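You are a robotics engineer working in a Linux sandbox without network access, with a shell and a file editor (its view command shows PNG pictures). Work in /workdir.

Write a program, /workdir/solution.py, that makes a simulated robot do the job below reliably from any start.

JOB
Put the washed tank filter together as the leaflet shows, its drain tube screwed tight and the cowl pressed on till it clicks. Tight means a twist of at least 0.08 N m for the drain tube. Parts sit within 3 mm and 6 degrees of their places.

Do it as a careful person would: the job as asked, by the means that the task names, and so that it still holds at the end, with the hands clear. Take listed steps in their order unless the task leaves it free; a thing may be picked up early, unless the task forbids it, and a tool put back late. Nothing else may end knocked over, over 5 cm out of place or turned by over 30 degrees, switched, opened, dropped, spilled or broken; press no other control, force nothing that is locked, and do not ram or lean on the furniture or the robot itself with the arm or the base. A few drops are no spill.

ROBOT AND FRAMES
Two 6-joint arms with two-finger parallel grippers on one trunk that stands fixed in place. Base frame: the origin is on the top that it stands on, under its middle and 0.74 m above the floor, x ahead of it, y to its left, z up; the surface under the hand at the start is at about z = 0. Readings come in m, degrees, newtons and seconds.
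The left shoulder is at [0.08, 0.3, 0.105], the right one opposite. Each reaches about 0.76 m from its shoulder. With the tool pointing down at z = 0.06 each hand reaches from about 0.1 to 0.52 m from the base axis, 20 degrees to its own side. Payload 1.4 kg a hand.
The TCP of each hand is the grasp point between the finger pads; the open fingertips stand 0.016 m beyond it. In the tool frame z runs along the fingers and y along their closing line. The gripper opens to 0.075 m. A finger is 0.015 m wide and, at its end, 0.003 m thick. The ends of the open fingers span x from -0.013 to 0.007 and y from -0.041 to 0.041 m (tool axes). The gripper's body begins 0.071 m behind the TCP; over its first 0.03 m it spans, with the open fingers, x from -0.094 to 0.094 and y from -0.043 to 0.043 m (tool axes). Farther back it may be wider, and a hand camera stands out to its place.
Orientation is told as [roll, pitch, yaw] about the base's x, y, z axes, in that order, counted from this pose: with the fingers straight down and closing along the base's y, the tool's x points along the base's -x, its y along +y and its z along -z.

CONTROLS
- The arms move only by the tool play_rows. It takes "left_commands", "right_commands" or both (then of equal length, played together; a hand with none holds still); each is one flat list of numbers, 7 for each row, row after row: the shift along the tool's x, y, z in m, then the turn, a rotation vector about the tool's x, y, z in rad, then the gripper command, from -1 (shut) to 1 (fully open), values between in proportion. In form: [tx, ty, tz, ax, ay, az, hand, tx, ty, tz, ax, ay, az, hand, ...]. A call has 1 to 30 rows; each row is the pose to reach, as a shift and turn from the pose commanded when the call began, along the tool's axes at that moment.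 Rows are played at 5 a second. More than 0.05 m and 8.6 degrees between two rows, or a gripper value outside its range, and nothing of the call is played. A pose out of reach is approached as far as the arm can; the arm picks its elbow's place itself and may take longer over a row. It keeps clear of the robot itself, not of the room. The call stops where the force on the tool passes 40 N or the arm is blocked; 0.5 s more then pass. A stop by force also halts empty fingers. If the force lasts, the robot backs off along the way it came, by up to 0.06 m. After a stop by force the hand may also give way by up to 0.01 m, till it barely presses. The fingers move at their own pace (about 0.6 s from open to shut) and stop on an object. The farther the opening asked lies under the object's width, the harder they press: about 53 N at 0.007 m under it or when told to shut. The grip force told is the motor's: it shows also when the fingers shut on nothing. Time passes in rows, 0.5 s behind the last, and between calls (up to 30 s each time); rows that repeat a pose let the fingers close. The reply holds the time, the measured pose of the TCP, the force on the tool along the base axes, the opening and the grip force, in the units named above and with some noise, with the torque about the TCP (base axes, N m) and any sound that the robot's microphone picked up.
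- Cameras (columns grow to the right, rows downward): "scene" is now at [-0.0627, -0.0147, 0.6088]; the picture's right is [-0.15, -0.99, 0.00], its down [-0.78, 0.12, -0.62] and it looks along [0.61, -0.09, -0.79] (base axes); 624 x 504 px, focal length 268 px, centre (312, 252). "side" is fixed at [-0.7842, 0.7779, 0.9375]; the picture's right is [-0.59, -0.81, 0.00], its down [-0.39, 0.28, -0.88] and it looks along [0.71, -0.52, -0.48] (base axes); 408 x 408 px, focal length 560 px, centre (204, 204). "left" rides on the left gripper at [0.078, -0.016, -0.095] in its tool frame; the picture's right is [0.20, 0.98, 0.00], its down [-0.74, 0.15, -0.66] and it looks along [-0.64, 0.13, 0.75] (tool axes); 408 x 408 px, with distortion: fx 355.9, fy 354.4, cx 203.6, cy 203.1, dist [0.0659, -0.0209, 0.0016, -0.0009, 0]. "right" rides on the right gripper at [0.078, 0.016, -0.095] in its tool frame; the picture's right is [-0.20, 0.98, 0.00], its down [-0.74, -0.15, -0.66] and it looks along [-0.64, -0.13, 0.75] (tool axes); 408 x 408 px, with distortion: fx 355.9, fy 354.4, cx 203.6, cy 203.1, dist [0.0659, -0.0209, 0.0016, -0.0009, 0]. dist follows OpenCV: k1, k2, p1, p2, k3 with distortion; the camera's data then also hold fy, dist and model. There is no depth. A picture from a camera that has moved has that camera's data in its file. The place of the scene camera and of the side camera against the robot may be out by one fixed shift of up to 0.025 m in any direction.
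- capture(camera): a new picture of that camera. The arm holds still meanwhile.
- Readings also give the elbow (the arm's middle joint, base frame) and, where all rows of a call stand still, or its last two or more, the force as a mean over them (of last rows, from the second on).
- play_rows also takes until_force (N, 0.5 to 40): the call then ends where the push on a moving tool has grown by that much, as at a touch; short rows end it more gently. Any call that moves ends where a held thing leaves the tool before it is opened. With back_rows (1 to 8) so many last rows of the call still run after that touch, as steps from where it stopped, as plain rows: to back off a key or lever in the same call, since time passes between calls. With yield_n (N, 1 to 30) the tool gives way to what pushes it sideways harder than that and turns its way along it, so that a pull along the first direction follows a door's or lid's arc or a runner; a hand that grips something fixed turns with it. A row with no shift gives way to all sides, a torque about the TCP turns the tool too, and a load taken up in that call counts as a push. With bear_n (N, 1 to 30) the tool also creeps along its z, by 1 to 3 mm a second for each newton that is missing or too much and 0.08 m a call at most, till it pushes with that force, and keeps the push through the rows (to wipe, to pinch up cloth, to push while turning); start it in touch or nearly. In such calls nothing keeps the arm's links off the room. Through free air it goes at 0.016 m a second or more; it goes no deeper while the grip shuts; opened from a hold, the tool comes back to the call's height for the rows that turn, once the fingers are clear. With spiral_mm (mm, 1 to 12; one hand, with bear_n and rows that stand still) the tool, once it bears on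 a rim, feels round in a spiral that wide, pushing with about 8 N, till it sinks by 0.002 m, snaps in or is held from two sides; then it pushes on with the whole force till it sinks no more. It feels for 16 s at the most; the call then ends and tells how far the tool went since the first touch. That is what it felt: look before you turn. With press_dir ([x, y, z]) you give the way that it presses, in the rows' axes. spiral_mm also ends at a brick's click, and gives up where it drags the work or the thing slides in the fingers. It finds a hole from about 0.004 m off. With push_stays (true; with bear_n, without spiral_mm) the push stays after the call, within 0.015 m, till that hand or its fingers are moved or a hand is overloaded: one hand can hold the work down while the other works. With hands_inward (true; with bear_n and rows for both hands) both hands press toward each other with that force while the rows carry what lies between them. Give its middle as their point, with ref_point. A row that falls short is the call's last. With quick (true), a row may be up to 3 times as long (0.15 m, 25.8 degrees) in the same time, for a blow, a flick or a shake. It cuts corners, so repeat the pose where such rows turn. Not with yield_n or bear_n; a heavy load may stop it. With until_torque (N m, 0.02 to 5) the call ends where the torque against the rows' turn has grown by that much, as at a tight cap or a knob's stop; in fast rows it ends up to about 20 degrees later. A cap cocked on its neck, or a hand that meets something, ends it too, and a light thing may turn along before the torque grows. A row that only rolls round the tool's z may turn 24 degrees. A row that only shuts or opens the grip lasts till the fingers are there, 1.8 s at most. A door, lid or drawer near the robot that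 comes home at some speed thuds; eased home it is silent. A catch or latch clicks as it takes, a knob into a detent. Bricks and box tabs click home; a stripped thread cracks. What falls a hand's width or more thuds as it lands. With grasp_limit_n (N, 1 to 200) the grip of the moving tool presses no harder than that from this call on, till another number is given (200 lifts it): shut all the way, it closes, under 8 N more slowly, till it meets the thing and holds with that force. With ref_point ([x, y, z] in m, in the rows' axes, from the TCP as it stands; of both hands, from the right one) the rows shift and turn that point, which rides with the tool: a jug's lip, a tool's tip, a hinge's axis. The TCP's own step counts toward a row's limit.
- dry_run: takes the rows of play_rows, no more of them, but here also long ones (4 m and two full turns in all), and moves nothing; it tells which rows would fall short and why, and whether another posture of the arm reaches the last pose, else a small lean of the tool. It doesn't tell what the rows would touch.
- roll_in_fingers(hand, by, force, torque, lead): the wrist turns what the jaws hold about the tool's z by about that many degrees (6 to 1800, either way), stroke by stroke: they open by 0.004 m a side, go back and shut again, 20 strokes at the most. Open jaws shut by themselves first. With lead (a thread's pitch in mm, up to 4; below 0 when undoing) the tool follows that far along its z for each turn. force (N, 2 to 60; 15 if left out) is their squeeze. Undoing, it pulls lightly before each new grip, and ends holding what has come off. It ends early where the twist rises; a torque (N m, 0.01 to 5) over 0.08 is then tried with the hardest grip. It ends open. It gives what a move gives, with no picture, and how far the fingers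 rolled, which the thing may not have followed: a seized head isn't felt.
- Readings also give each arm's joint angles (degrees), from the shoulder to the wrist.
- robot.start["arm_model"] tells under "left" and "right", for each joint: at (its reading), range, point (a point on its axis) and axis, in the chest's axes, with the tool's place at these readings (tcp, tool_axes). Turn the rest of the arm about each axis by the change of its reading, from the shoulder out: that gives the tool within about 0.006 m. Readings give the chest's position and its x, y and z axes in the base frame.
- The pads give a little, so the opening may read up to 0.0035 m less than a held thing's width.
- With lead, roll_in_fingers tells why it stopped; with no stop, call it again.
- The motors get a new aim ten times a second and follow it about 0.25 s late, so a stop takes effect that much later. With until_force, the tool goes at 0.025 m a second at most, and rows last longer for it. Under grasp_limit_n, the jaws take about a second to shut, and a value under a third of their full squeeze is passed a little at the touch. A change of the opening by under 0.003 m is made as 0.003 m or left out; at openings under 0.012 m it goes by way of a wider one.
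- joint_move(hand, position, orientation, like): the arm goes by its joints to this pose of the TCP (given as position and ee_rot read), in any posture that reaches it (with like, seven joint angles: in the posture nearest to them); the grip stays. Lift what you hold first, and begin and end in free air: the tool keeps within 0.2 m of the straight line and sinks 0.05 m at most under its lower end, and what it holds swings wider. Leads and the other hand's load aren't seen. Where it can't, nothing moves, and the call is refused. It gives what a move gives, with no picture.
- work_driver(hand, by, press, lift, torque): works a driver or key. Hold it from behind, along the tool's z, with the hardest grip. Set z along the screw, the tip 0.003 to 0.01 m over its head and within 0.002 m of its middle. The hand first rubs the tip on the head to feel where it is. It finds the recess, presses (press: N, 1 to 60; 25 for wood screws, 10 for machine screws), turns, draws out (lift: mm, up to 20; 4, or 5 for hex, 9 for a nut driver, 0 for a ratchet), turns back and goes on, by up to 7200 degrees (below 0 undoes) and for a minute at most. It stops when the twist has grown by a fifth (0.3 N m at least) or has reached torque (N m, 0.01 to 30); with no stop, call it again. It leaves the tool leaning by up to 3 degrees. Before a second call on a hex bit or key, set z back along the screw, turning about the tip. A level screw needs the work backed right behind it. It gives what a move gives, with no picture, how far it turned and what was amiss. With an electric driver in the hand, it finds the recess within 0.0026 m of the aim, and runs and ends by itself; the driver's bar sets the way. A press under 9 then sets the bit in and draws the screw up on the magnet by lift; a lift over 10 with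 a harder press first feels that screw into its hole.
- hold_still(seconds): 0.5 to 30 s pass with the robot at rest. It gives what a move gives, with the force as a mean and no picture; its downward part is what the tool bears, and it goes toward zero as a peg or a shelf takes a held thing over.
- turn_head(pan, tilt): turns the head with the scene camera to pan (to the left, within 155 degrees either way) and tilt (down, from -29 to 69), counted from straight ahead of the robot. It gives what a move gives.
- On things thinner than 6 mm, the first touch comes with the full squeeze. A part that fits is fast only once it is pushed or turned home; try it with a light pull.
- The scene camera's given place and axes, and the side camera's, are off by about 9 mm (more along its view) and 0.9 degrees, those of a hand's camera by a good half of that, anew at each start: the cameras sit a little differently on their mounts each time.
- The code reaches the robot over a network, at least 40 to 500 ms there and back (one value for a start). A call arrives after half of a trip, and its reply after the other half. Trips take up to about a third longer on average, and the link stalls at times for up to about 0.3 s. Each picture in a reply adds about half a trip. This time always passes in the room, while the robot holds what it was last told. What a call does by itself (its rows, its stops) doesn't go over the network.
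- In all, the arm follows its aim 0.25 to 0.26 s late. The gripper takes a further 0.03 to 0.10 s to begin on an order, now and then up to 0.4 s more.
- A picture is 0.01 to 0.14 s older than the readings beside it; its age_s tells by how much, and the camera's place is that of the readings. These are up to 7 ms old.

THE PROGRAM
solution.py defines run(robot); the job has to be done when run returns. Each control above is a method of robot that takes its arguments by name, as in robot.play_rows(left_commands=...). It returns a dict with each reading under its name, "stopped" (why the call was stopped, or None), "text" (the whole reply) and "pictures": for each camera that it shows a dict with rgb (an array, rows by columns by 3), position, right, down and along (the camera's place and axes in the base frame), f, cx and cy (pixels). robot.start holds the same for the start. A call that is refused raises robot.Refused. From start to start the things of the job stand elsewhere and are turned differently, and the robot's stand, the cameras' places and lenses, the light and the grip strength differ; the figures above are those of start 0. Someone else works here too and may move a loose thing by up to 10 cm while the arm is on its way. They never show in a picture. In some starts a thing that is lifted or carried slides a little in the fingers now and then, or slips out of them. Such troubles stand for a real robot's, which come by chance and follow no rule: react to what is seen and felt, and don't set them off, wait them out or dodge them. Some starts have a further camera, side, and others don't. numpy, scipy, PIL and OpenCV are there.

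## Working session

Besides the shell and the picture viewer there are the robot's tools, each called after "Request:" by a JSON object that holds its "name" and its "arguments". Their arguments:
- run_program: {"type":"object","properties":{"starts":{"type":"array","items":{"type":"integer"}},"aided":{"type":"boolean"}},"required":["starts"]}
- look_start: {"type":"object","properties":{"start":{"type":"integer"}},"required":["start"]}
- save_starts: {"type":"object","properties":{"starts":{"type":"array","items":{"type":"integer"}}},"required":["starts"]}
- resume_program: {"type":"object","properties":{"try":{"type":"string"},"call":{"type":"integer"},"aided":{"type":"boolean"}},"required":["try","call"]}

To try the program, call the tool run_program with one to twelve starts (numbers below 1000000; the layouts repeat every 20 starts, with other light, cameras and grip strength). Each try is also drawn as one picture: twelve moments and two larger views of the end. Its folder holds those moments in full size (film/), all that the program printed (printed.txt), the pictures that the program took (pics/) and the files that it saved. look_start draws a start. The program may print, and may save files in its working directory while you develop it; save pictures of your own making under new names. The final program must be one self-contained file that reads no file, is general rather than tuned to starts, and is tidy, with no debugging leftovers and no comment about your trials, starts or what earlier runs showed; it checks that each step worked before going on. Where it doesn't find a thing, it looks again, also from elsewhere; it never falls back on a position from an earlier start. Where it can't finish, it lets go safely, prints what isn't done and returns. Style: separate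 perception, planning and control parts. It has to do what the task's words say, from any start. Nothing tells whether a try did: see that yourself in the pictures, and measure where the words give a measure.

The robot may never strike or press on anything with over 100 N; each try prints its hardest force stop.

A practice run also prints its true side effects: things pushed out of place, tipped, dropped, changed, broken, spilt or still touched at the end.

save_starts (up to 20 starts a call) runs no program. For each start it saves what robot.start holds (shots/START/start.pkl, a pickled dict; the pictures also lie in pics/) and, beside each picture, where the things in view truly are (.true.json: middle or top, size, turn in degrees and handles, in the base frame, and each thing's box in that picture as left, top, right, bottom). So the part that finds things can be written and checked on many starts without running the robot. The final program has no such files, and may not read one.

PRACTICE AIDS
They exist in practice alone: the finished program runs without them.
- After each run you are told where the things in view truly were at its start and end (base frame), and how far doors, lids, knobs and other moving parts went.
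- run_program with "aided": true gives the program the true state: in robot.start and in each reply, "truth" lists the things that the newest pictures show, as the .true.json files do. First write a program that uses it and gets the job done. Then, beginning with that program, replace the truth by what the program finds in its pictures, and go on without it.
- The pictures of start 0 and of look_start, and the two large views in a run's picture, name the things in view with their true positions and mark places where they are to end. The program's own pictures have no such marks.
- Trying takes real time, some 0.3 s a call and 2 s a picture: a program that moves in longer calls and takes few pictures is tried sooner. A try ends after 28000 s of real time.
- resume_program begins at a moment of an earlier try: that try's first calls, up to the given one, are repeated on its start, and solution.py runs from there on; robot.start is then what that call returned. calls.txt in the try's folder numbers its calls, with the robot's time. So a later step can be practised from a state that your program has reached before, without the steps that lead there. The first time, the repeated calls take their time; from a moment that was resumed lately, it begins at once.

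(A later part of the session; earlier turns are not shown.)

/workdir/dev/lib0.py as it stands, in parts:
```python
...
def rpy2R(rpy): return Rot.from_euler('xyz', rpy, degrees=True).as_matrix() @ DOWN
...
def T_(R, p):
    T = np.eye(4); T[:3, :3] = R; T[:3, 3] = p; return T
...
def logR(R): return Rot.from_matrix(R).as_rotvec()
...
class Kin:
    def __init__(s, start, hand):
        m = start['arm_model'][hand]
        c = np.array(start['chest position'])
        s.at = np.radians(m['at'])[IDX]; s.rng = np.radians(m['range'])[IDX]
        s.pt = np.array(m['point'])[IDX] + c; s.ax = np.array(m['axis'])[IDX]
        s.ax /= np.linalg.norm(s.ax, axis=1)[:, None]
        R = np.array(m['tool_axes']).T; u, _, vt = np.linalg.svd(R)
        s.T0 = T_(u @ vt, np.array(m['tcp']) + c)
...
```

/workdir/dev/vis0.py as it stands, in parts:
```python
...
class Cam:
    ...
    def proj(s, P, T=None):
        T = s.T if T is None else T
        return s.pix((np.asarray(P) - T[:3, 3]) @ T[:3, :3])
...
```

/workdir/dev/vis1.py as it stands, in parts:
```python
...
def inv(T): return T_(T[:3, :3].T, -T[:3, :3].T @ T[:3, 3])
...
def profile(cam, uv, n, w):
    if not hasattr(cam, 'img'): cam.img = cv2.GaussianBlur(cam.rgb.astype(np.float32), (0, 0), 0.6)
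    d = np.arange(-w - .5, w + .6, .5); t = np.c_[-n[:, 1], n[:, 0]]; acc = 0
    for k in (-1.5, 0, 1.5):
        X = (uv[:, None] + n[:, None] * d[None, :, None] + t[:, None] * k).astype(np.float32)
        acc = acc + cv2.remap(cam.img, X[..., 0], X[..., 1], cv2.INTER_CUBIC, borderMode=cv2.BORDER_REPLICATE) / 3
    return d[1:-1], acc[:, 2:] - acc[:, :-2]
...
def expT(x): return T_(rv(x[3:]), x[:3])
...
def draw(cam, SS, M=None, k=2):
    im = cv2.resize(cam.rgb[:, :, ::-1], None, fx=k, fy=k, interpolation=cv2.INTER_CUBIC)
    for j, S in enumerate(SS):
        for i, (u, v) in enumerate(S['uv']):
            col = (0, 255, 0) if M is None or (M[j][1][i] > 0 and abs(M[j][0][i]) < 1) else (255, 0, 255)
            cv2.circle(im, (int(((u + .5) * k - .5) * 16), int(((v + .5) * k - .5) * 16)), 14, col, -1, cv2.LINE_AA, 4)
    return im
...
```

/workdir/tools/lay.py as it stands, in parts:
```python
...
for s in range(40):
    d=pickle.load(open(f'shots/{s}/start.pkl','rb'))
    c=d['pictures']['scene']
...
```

```bash
cd /workdir; cat $(ls -d runs/*_start5 | tail -1)/printed.txt | grep -v "^right_\|^chest\|^head" | sed 's/ gap.*//; s/q \[.*\] F/F/' | head -42
```

```text
left err mm [ 0.  -0.1 -0.4] deg [0.1 0.4 0.2] F [2.7, 1.1, 3.7]
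left err mm [ 0.1 -0.3 -0.3] deg [0.1 0.3 0.2] F [1.5, 0.4, -0.3]
left err mm [ 0.1 -0.3 -0.3] deg [0.1 0.3 0.2] F [1.9, 0.8, 0.2]
left err mm [ 0.  -0.3 -0.3] deg [0.1 0.3 0.2] F [1.6, 0.6, 1.0]
down 50
left err mm [-0.1  0.2  1.7] deg [-0.  -0.2  0.1] F [0.3, 0.1, 3.6]
left err mm [-0.5 -0.3  1.5] deg [-0.  -0.1 -0. ] F [-3.8, 1.3, -1.7]
left err mm [-0.5  0.1  1.4] deg [-0.  -0.1  0.1] F [-0.4, -0.2, -0.1]
left err mm [-0.5  0.1  1.3] deg [-0.  -0.1  0.1] F [0.2, -0.2, 0.2]
step 0 1 [-0.2  0.1 -0.8] left err mm [-1.7  0.2  0.5] deg [0.  0.1 0.1] F [-1.2, 0.4, 0.4]
step 0 1 [ 0.1 -0.1 -0.8] left err mm [-2.6  0.1 -0.3] deg [ 0.1  0.3 -0. ] F [-1.4, 0.7, -2.0]
step 0 1 [ 1.2 -0.1  0.4] left err mm [-2.4  0.   0.1] deg [0.  0.2 0.1] F [-1.6, 0.3, -1.1]
step 0 -1 [ 0.  -0.2  0. ] left err mm [-1.4 -0.2  0.1] deg [ 0.   0.2 -0. ] F [-1.6, 0.6, -1.2]
step 0 -1 [-0.1  0.1  0.1] left err mm [-0.5 -0.1  0.2] deg [ 0.   0.2 -0. ] F [2.0, -0.2, 0.4]
step 0 -1 [0. 0. 0.] left err mm [ 0.5 -0.1  0.2] deg [ 0.   0.2 -0. ] F [0.6, -0.1, 0.7]
step 0 -1 [-0.7 -0.4 -0.3] left err mm [ 0.8 -0.5 -0.1] deg [ 0.1  0.3 -0. ] F [0.9, 0.3, 0.5]
step 1 1 [-0.7  1.  -0.5] left err mm [ 0.1 -0.5 -0.6] deg [ 0.1  0.3 -0. ] F [2.2, 0.5, 0.4]
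step 1 1 [-0.3  0.9  0.2] left err mm [-0.2 -0.6 -0.4] deg [0.1 0.3 0. ] F [1.7, -1.3, 0.4]
step 1 1 [ 0.   1.1 -0.2] left err mm [-0.2 -0.5 -0.6] deg [0.1 0.2 0. ] F [1.7, -1.1, 1.2]
step 1 -1 [ 0.  -0.2  0. ] left err mm [-0.2  0.3 -0.6] deg [0.1 0.2 0. ] F [1.6, -1.3, -0.8]
step 1 -1 [ 0.1 -0.9  0.1] left err mm [-0.1  0.4 -0.5] deg [ 0.1  0.2 -0.1] F [1.0, -0.2, 0.1]
step 1 -1 [-0.1 -0.8  0. ] left err mm [-0.2  0.6 -0.5] deg [ 0.1  0.2 -0.1] F [0.6, 0.4, 0.2]
step 1 -1 [-0.2 -1.4  0.2] left err mm [-0.4  0.2 -0.3] deg [ 0.   0.2 -0.2] F [0.6, 0.1, -0.3]
step 2 1 [ 0.  -0.1  0. ] left err mm [-0.4  0.1 -1.3] deg [ 0.   0.2 -0.2] F [0.2, 0.9, -0.2]
step 2 1 [-0.4  0.1  0.1] left err mm [-0.8  0.2 -2.2] deg [ 0.1  0.3 -0.2] F [1.1, 1.0, -1.8]
step 2 1 [0.4 0.4 1.1] left err mm [-0.4  0.6 -2.1] deg [ 0.   0.2 -0.1] F [2.9, -0.1, 0.5]
step 2 -1 [ 0.1 -0.3 -0.1] left err mm [-0.3  0.3 -1.2] deg [ 0.   0.2 -0.2] F [0.9, -0.1, -0.8]
step 2 -1 [-0.1 -0.6 -0.1] left err mm [-0.4 -0.3 -0.3] deg [ 0.   0.2 -0.2] F [0.5, 0.3, -0.2]
step 2 -1 [0.8 0.1 0.1] left err mm [ 0.4 -0.2  0.8] deg [-0.  -0.  -0.1] F [0.1, -0.7, 0.8]
step 2 -1 [-0.1 -0.1 -0.7] left err mm [ 0.3 -0.3  1.1] deg [-0.  -0.  -0.1] F [-0.5, -0.3, 0.1]
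slow down 30
left err mm [ 0.  -0.2  1.8] deg [-0.  -0.1 -0.1] F [0.5, 0.5, 0.7]
STOPPED stopped in row 9 (left hand): the force on the tool changed by as much as was asked; the commanded pose now lies on the row's line, as far along as the tool got
left err mm [ 0.8  0.5 22.8] deg [-0.1 -0.4 -0. ] F [-1.2, 0.0, -1.2]
clock: 65.8
left_position: [0.3198, 0.2595, 0.0218]
left_ee_rot: [0.0, -20.4, -10.0]
left_ft_force: [-1.2, 0.0, -1.2]
left_wrist_torque: [0.03, 0.0, 0.03]
left_finger_gap: 0.0
left_grip_force: 37.1
left_joint angles: [8.8, -6.3, 0.0, 134.6, 31.2, 89.6, -1.1]
```

```bash
cd /workdir
cat > /tmp/t.py <<'E'
import sys; sys.path.insert(0,'dev')
from vis1 import *
L=pickle.load(open('runs/007_start5/log.pkl','rb'))
print([(l['cam'],l['read'][l['cam']+'_finger_gap']) for l in L])
ims=[]
for i in (7,10,12):
    im=(255*(L[i]['pic']['rgb'][100:,:,::-1]/255.)**.5).astype(np.uint8); im=cv2.resize(im,None,fx=2.3,fy=2.3,interpolation=cv2.INTER_CUBIC); ims.append(im)
z=[]
for i,x,y in ((7,105,185),(7,298,152),(12,198,170),(0,100,140)):
    im=(255*(L[i]['pic']['rgb'][y-15:y+45,x-30:x+30,::-1]/255.)**.5).astype(np.uint8); z.append(cv2.resize(im,(469,354),interpolation=cv2.INTER_CUBIC))
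cv2.imwrite('/tmp/s.png',np.vstack([np.hstack(ims[:2]),np.hstack([ims[2],np.vstack([np.hstack(z[:2]),np.hstack(z[2:])])])]))
E
python3 /tmp/t.py
```

```text
[('left', 0.0749), ('left', 0.0601), ('left', 0.045), ('left', 0.0299), ('left', 0.0151), ('left', 0.0), ('left', 0.0749), ('right', 0.0749), ('right', 0.0601), ('right', 0.045), ('right', 0.0299), ('right', 0.0151), ('right', 0.0), ('right', 0.0749)]
```

View /tmp/s.png

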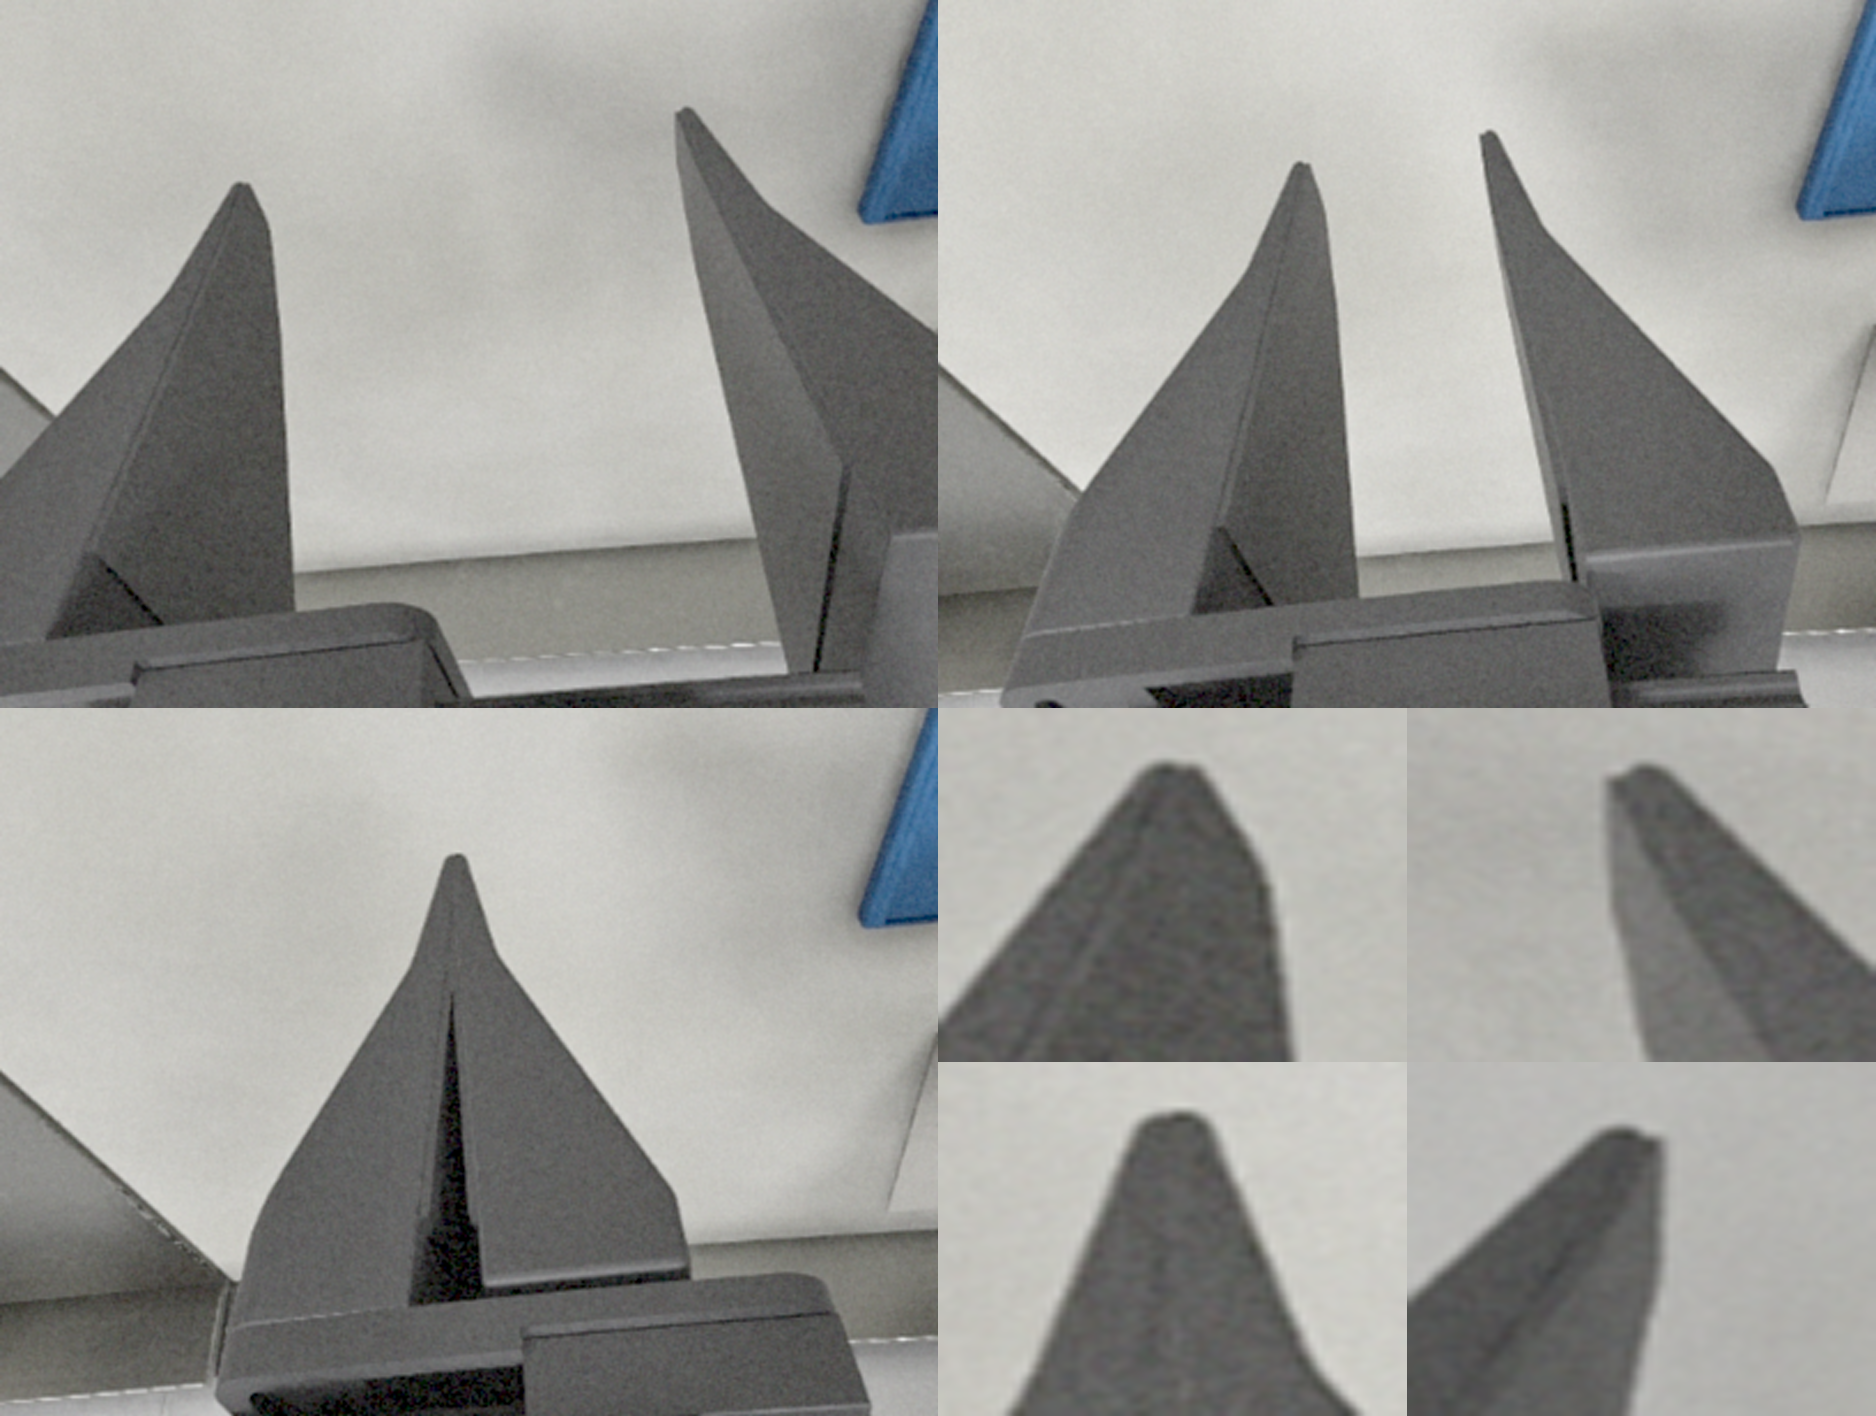

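```bash
cd /workdir; cat > tools/fingerfit.py <<'E'
import sys; sys.path.insert(0,'dev')
from vis1 import *
from scipy.optimize import least_squares
np.set_printoptions(precision=2,suppress=True,linewidth=170)
L=pickle.load(open('runs/007_start5/log.pkl','rb'))
D=[]; mounts={}
def add(key,h,pic,rd):
    c=Cam(pic); M=inv(T_(rpy2R(rd[h+'_ee_rot']),rd[h+'_position']))@c.T; mounts.setdefault(key,M); D.append((key,h,c,rd[h+'_finger_gap']))
for l in L: add((5,l['cam']),l['cam'],l['pic'],l['read'])
for s in range(40):
    st=pickle.load(open(f'shots/{s}/start.pkl','rb'))
    for h in ('left','right'): add((s,h),h,st['pictures'][h],st)
for h in ('left','right'):
    m=np.array([np.r_[M[:3,3]*1e3,np.degrees(logR(M[:3,:3]@inv(mounts[(5,h)])[:3,:3]))] for k,M in mounts.items() if k[1]==h]); print(h,'given mount mean',m.mean(0),'std',m.std(0))
print('f',np.array([[*d[2].f,*d[2].c,d[2].k[0]] for d in D[14:]]).std(0))
V=np.array([[7,22,-52],[7,5,-10],[6,2.5,16],[6,0,16],[-3,0,16],[-30,0,-12],[-60,3,-37]],float)*1e-3; V0=V.copy()
HE={k:np.array([0,0,-.004,0,0,0.]) for k in mounts}; keys=list(mounts)
def pts(V,gap,side):
    P=[];Tn=[];Wt=[]
    for i in range(len(V)-1):
        n=(14,12,2,4,12,12)[i]; a=(np.arange(n)+.5)/n*.9+.05
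        w=np.zeros((n,len(V))); w[:,i]=1-a; w[:,i+1]=a; Wt.append(w); Tn.append(np.tile(V[i+1]-V[i],(n,1)))
    Wt=np.vstack(Wt); S=np.array([1,side,1]); return (Wt@V+[0,gap/2,0])*S,np.vstack(Tn)*S,Wt
for it,w in enumerate((25,20,15,10,8,6,4,3,2,2,2)):
    n=21+6*len(keys); H=np.zeros((n,n)); g=np.zeros(n); allr=[]
    for key,h,c,gap in D:
        T=mounts[key]@expT(HE[key]); o=21+6*keys.index(key)
        for side in (1,-1):
            P,Tn,Wt=pts(V,gap,side); uv=c.proj(P,T); t=c.proj(P+Tn*1e-3,T)-uv; t/=np.linalg.norm(t,axis=1)[:,None]; nn=np.c_[-t[:,1],t[:,0]]*side
            ok=(uv>5).all(1)&(uv<[402,350]).all(1)
            inner=Wt[:,4:].sum(1)>0
            if gap<.044: ok&=~inner|((side*mounts[key][1,3]<0)&(gap>.02))
            d,G=profile(c,uv,nn,w); sc=G.sum(2); i=np.clip(sc.argmax(1),1,len(d)-2); k=np.arange(len(i)); a,b,cc=sc[k,i-1],sc[k,i],sc[k,i+1]
            r=-(d[i]+.25*(a-cc)/np.minimum(a-2*b+cc,-1e-6)); wt=ok*(b>30)/(1+(r/(w/5))**2)/(w/3)**2
            f=lambda P,T:(c.proj(P,T)*nn).sum(1); f0=f(P,T); J=np.zeros((len(P),n))
            for j in range(3): J[:,j:21:3]=Wt*((f(P+np.eye(3)[j]*1e-6*(side if j==1 else 1),T)-f0)/1e-6)[:,None]
            for j in range(6): J[:,o+j]=(f(P,T@expT(np.eye(6)[j]*1e-6))-f0)/1e-6
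            H+=J.T@(J*wt[:,None]); g+=J.T@(wt*r); allr.append(r[ok])
    pr=np.r_[np.full(21,.006),np.tile([.002,.002,.005,.006,.006,.006],len(keys))]; pr[[2,20]]=1e-4; pr[17]=.003; x0=np.r_[(V-V0).ravel(),np.concatenate([HE[k] for k in keys])]
    dx=-np.linalg.solve(H+np.diag(pr**-2),g+x0/pr**2); V+=dx[:21].reshape(-1,3)
    for i,k in enumerate(keys): HE[k]+=dx[21+6*i:27+6*i]
    r=np.concatenate(allr); print(w,np.median(abs(r)),end='; ')
print(); print(V*1e3)
X=np.array([np.r_[HE[k][:3]*1e3,np.degrees(HE[k][3:])] for k in keys]); print('HE mean',X.mean(0),'std',X.std(0)); print(keys[:2],X[:2])
ims=[]
for key,h,c,gap in (D[7],D[10],D[0],D[20],D[31],D[40]):
    T=mounts[key]@expT(HE[key]); ims.append(draw(c,[dict(uv=c.proj(pts(V,gap,s)[0],T)) for s in (1,-1)],None,1.3))
cv2.imwrite('/tmp/s.png',np.vstack([np.hstack(ims[:3]),np.hstack(ims[3:])]))
E
time python3 tools/fingerfit.py
```

```text
left given mount mean [ 77.72 -16.06 -94.04  -0.05  -0.07   0.01] std [0.74 0.91 0.23 0.06 0.05 0.06]
right given mount mean [ 77.84  16.16 -94.62  -0.06  -0.03   0.02] std [0.53 0.47 0.27 0.06 0.05 0.05]
f [0. 0. 0. 0. 0.]
25 6.874088242650032; 20 1.0834731310606003; 15 0.444647703319788; 10 0.29651450365781784; 8 0.20803339034318924; 6 0.17023223638534546; 4 0.13140766322612762; 3 0.09315222501754761; 2 0.07698314636945724; 2 0.06729724258184433; 2 0.06692854315042496; 
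[[  6.11  24.39 -52.  ]
 [  5.77   7.52 -10.91]
 [  5.63   2.72  16.77]
 [  4.96   0.06  16.41]
 [ -5.4    0.06  16.41]
 [-18.09   0.07   2.35]
 [-53.66   2.49 -37.  ]]
HE mean [ 0.39  0.05 -0.3  -0.01  0.11  0.04] std [2.63 3.08 6.61 0.27 0.21 0.31]
[(5, 'left'), (5, 'right')] [[ 0.32  2.5  -6.09 -0.23  0.    0.08]
 [-0.15  0.02 -9.04  0.16  0.68 -0.14]]
real	0m3.267s
user	0m5.803s
sys	0m0.340s
```

View /tmp/s.png

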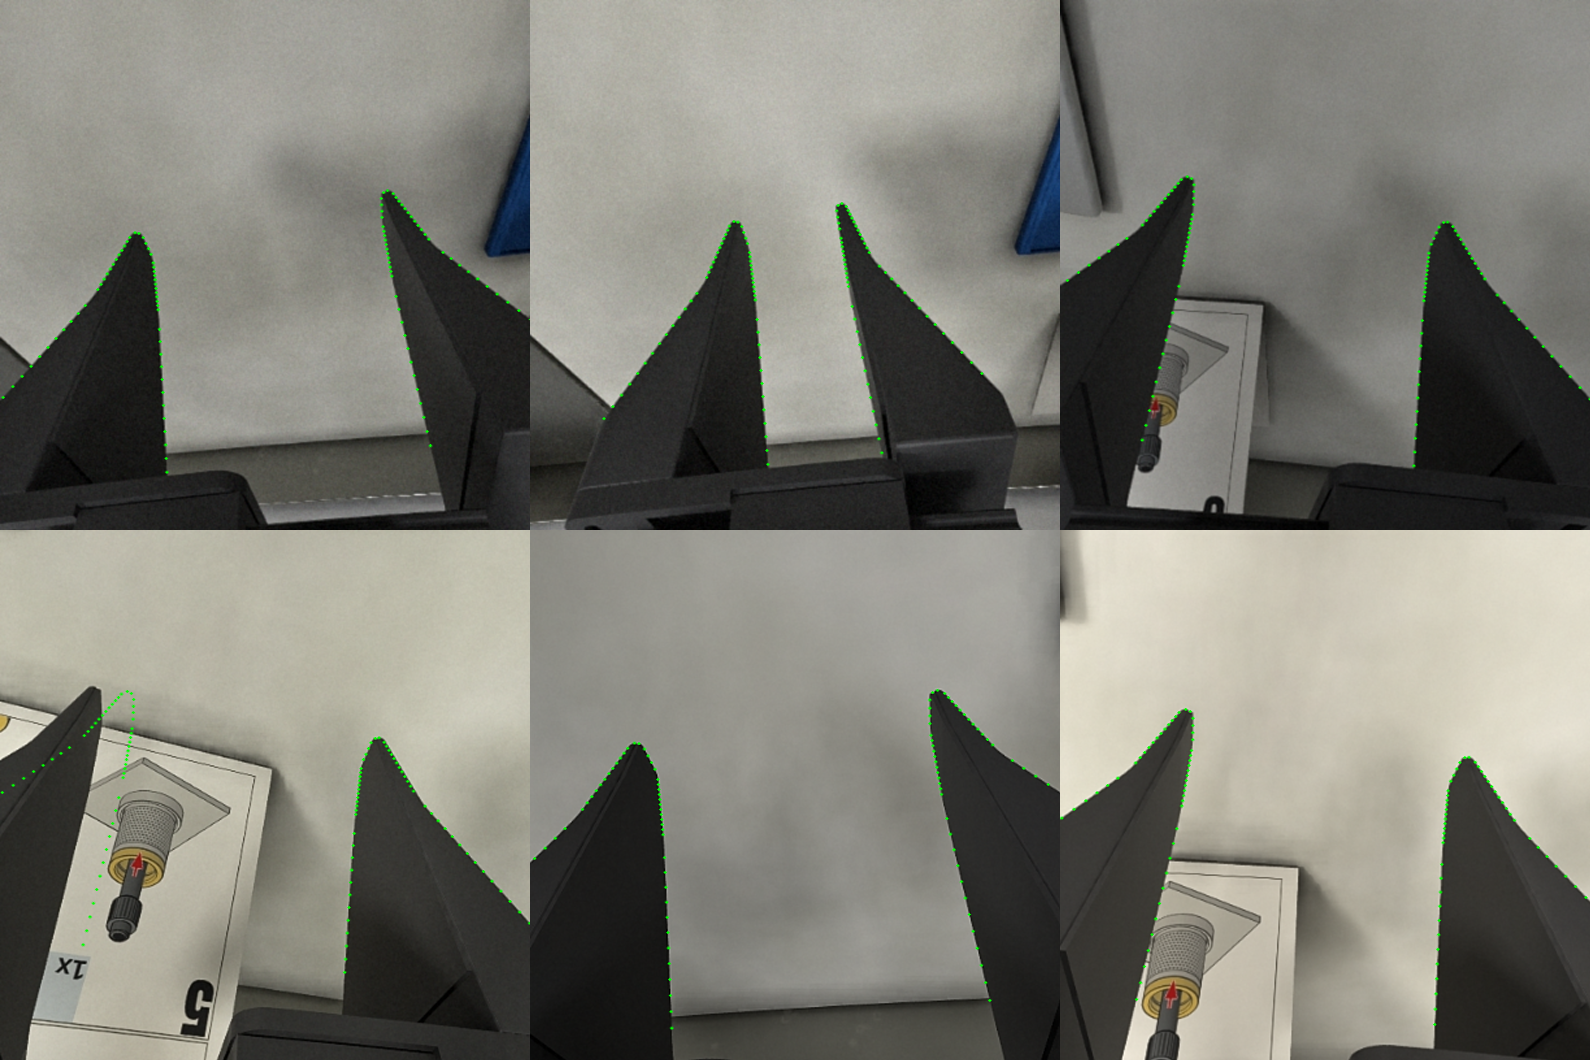

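```bash
cd /workdir
mkdir -p src; cat > src/1_geometry.py <<'E'
"""Puts the tank filter together: seal, mesh filter, crumb basket, drain tube, cowl.

Perception fits edge models of the parts to the pictures and keeps one joint estimate of
where the parts, the cameras and the hands truly are. Planning picks a hand, a grasp and a
clear path. Control moves the soft arms by that estimate. The job strings the steps together
and checks each of them.
"""
import re
from collections import namedtuple

import cv2
import numpy as np
from scipy.spatial import ConvexHull
from scipy.spatial.transform import Rotation

MM = 1e-3
DEG = np.pi / 180
HANDS = ("left", "right")
UP = np.array([0.0, 0.0, 1.0])
FINGERS_DOWN = np.diag([-1.0, 1.0, -1.0])


class StepFailed(Exception):
    """A step could not be done; the text says why."""


# ======================================================================================
# Geometry
# ======================================================================================

def turn(rotvec):
    return Rotation.from_rotvec(rotvec).as_matrix()


def turn_of(matrix):
    return Rotation.from_matrix(matrix).as_rotvec()


def about(axis, angle):
    """Rotations about one coordinate axis, for one angle or an array of them."""
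    angle = np.asarray(angle, float)
    i, j = (axis + 1) % 3, (axis + 2) % 3
    out = np.zeros(angle.shape + (3, 3))
    out[..., axis, axis] = 1
    out[..., i, i] = out[..., j, j] = np.cos(angle)
    out[..., j, i] = np.sin(angle)
    out[..., i, j] = -np.sin(angle)
    return out


def pose(position=(0, 0, 0), rotation=np.eye(3)):
    position, rotation = np.asarray(position, float), np.asarray(rotation, float)
    out = np.zeros(np.broadcast_shapes(position.shape[:-1], rotation.shape[:-2]) + (4, 4))
    out[..., :3, :3], out[..., :3, 3], out[..., 3, 3] = rotation, position, 1
    return out


def inverse(frame):
    return np.linalg.inv(frame)


def apply(frame, points):
    points = np.asarray(points, float)
    moved = points @ np.swapaxes(frame[..., :3, :3], -1, -2)
    return moved + (frame[..., None, :3, 3] if points.ndim > 1 else frame[..., :3, 3])


def from_twist(twist):
    return pose(twist[:3], turn(twist[3:]))


def to_twist(frame):
    return np.r_[frame[:3, 3], turn_of(frame[:3, :3])]


def shifted(frame, shift):
    return pose(frame[..., :3, 3] + shift, frame[..., :3, :3])


def raised(frame, height):
    return shifted(frame, UP * height)


def between(start, end, share):
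    swing = turn_of(end[:3, :3] @ start[:3, :3].T)
    return pose(start[:3, 3] + share * (end[:3, 3] - start[:3, 3]), turn(share * swing) @ start[:3, :3])


def unit(vectors):
    return vectors / (np.linalg.norm(vectors, axis=-1, keepdims=True) + 1e-12)


def swing_onto(source, target):
    """The smallest rotation that takes one direction onto another."""
    normal = np.cross(source, target)
    return turn(unit(normal) * np.arctan2(np.linalg.norm(normal), source @ target))


def lean_of(frame):
    return np.arccos(np.clip(frame[2, 2], -1, 1))


def spread(*sigmas):
    """A diagonal covariance."""
    return np.diag(np.square(np.hstack(sigmas)))


class Kinematics:
    """Closed-form kinematics of one arm; both arms use the right arm's signs for their joints."""

    def __init__(self, start, hand):
        model, used = start["arm_model"][hand], [0, 1, 3, 4, 5, 6]
        points = np.array(model["point"])[used] + start["chest position"]
        axes = unit(np.array(model["axis"])[used])
        at = np.radians(model["at"])[used]
        frame, rest = np.eye(4), []
        for point, axis, angle in zip(points, axes, np.radians([0, 0, 90, 90, 90, 0]) - at):
            rest.append(apply(frame, point))
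            rotation = turn(axis * angle)
            frame = frame @ pose(point - rotation @ point, rotation)
        tcp = apply(frame, np.add(model["tcp"], start["chest position"]))
        wrist = np.array([rest[5][0], rest[5][1], rest[4][2]])
        forearm = rest[3] - rest[2]
        self.base = np.array([rest[0][0], rest[0][1], rest[1][2]])
        self.offset = rest[1][0] - rest[0][0]
        self.upper = rest[2][2] - rest[1][2]
        self.fore = np.hypot(forearm[0], forearm[2])
        self.crook = np.arctan2(forearm[2], forearm[0])
        self.link = rest[3][2] - wrist[2]
        self.tool = FINGERS_DOWN @ (tcp - wrist)
        self.limits = np.radians(model["range"])[used]
        self.limits[0] = np.sort(self.limits[0] * np.sign(axes[0, 2]))
        self.limits[4] -= np.pi / 2

    def skeleton(self, joints):
        """Shoulder, elbow, forearm end and wrist."""
        joints = np.asarray(joints)
        pitch = np.cumsum(joints[..., 1:4], -1) - [0, self.crook, 0]
        lengths = [self.upper, self.fore, self.link]
        lead = np.zeros(joints.shape[:-1] + (1,))
        out = self.offset + np.concatenate([lead, np.cumsum(np.sin(pitch) * lengths, -1)], -1)
        high = np.concatenate([lead, np.cumsum(np.cos(pitch) * lengths, -1)], -1)
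        return self.base + np.stack([out * np.cos(joints[..., :1]), out * np.sin(joints[..., :1]), high], -1)

    def forward(self, joints):
        joints = np.asarray(joints)
        rotation = (about(2, joints[..., 0]) @ about(1, joints[..., 1:4].sum(-1) - np.pi) @ FINGERS_DOWN
                    @ about(0, joints[..., 4]) @ about(2, joints[..., 5]))
        return pose(self.skeleton(joints)[..., 3, :] + rotation @ self.tool, rotation)

    def solve(self, frames):
        """Joint angles for tool poses, and how far (rad) they stay from the arm's limits."""
        rotation = frames[..., :3, :3]
        wrist = frames[..., :3, 3] - rotation @ self.tool - self.base
        yaw = np.arctan2(wrist[..., 1], wrist[..., 0])
        behind = np.abs(yaw) > 125 * DEG
        yaw = np.where(behind, yaw - np.pi * np.sign(yaw), yaw)
        local = about(2, -yaw) @ rotation
        pitch = np.arctan2(local[..., 0, 2], local[..., 2, 2])
        pitch = np.where(pitch < -np.pi / 6, pitch + 2 * np.pi, pitch)
        side = -np.arcsin(np.clip(local[..., 1, 2], -1, 1))
        roll = np.arctan2(local[..., 1, 0], local[..., 1, 1])
        out = np.hypot(wrist[..., 0], wrist[..., 1]) * np.where(behind, -1, 1)
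        out = out - self.offset - self.link * np.sin(pitch)
        high = wrist[..., 2] - self.link * np.cos(pitch)
        cosine = (out ** 2 + high ** 2 - self.upper ** 2 - self.fore ** 2) / (2 * self.upper * self.fore)
        bend = np.arccos(np.clip(cosine, -1, 1))
        shoulder = np.arctan2(out, high) - np.arctan2(self.fore * np.sin(bend), self.upper + self.fore * np.cos(bend))
        elbow = bend + self.crook
        joints = np.stack([yaw, shoulder, elbow, pitch - shoulder - elbow, side, roll], -1)
        return joints, np.where(np.abs(cosine) < 1, self.margin(joints), -1.0)

    def margin(self, joints):
        free = np.minimum(joints - self.limits[:, 0], self.limits[:, 1] - joints).min(-1)
        return np.minimum(free, joints[..., 2] - self.crook - 10 * DEG)
E
cat > /tmp/t.py <<'E'
exec(open('src/1_geometry.py').read())
import pickle
np.set_printoptions(precision=4,suppress=True,linewidth=170)
st=pickle.load(open('shots/5/start.pkl','rb')); L=pickle.load(open('runs/006_start5/log.pkl','rb'))
for h in HANDS:
    k=Kinematics(st,h); print(vars(k))
    E=[]
    for l in L:
        r=l['read']; T=pose(r[h+'_position'],Rotation.from_euler('xyz',r[h+'_ee_rot'],degrees=True).as_matrix()@FINGERS_DOWN)
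        q,m=k.solve(T); assert abs(k.forward(q)-T).max()<1e-6
        s=np.array([1,1,1,1,1,1]) if h=='right' else np.array([-1,1,1,1,-1,-1])
        E.append(np.degrees(q)-(np.array(r[h+'_joint angles'])[[0,1,3,4,5,6]]-[0,0,0,0,90,0])*s)
    print(np.mean(E,0),np.std(E,0))
E
python3 /tmp/t.py
```

```text
{'base': array([0.06  , 0.2998, 0.1051]), 'offset': np.float64(0.020000919098074943), 'upper': np.float64(0.26406992817344677), 'fore': np.float64(0.2522670211923049), 'crook': np.float64(0.23988757734710978), 'link': np.float64(0.07393281562773268), 'tool': array([ 0.044 , -0.0001,  0.1664]), 'limits': array([[-3.0194,  2.5831],
       [-1.5359,  2.0595],
       [ 0.0349,  3.0543],
       [-1.5359,  1.5359],
       [-1.5359,  1.5359],
       [-2.0595,  2.0595]])}
[ 0.0288 -0.0047  0.0082 -0.0086  0.0022  0.0782] [0.0337 0.0468 0.0565 0.0384 0.0309 0.048 ]
{'base': array([ 0.06  , -0.3002,  0.1051]), 'offset': np.float64(0.020000861845915846), 'upper': np.float64(0.26405828101944895), 'fore': np.float64(0.25226971610312615), 'crook': np.float64(0.23980772209690918), 'link': np.float64(0.07397721813769853), 'tool': array([0.044 , 0.    , 0.1662]), 'limits': array([[-2.5831,  3.0194],
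       [-1.5359,  2.0595],
       [ 0.0349,  3.0543],
       [-1.5359,  1.5359],
       [-1.5359,  1.5359],
       [-2.0595,  2.0595]])}
[ 0.0489  0.0037  0.0272 -0.0254  0.014   0.0437] [0.0442 0.0487 0.0427 0.0388 0.0416 0.0543]
```

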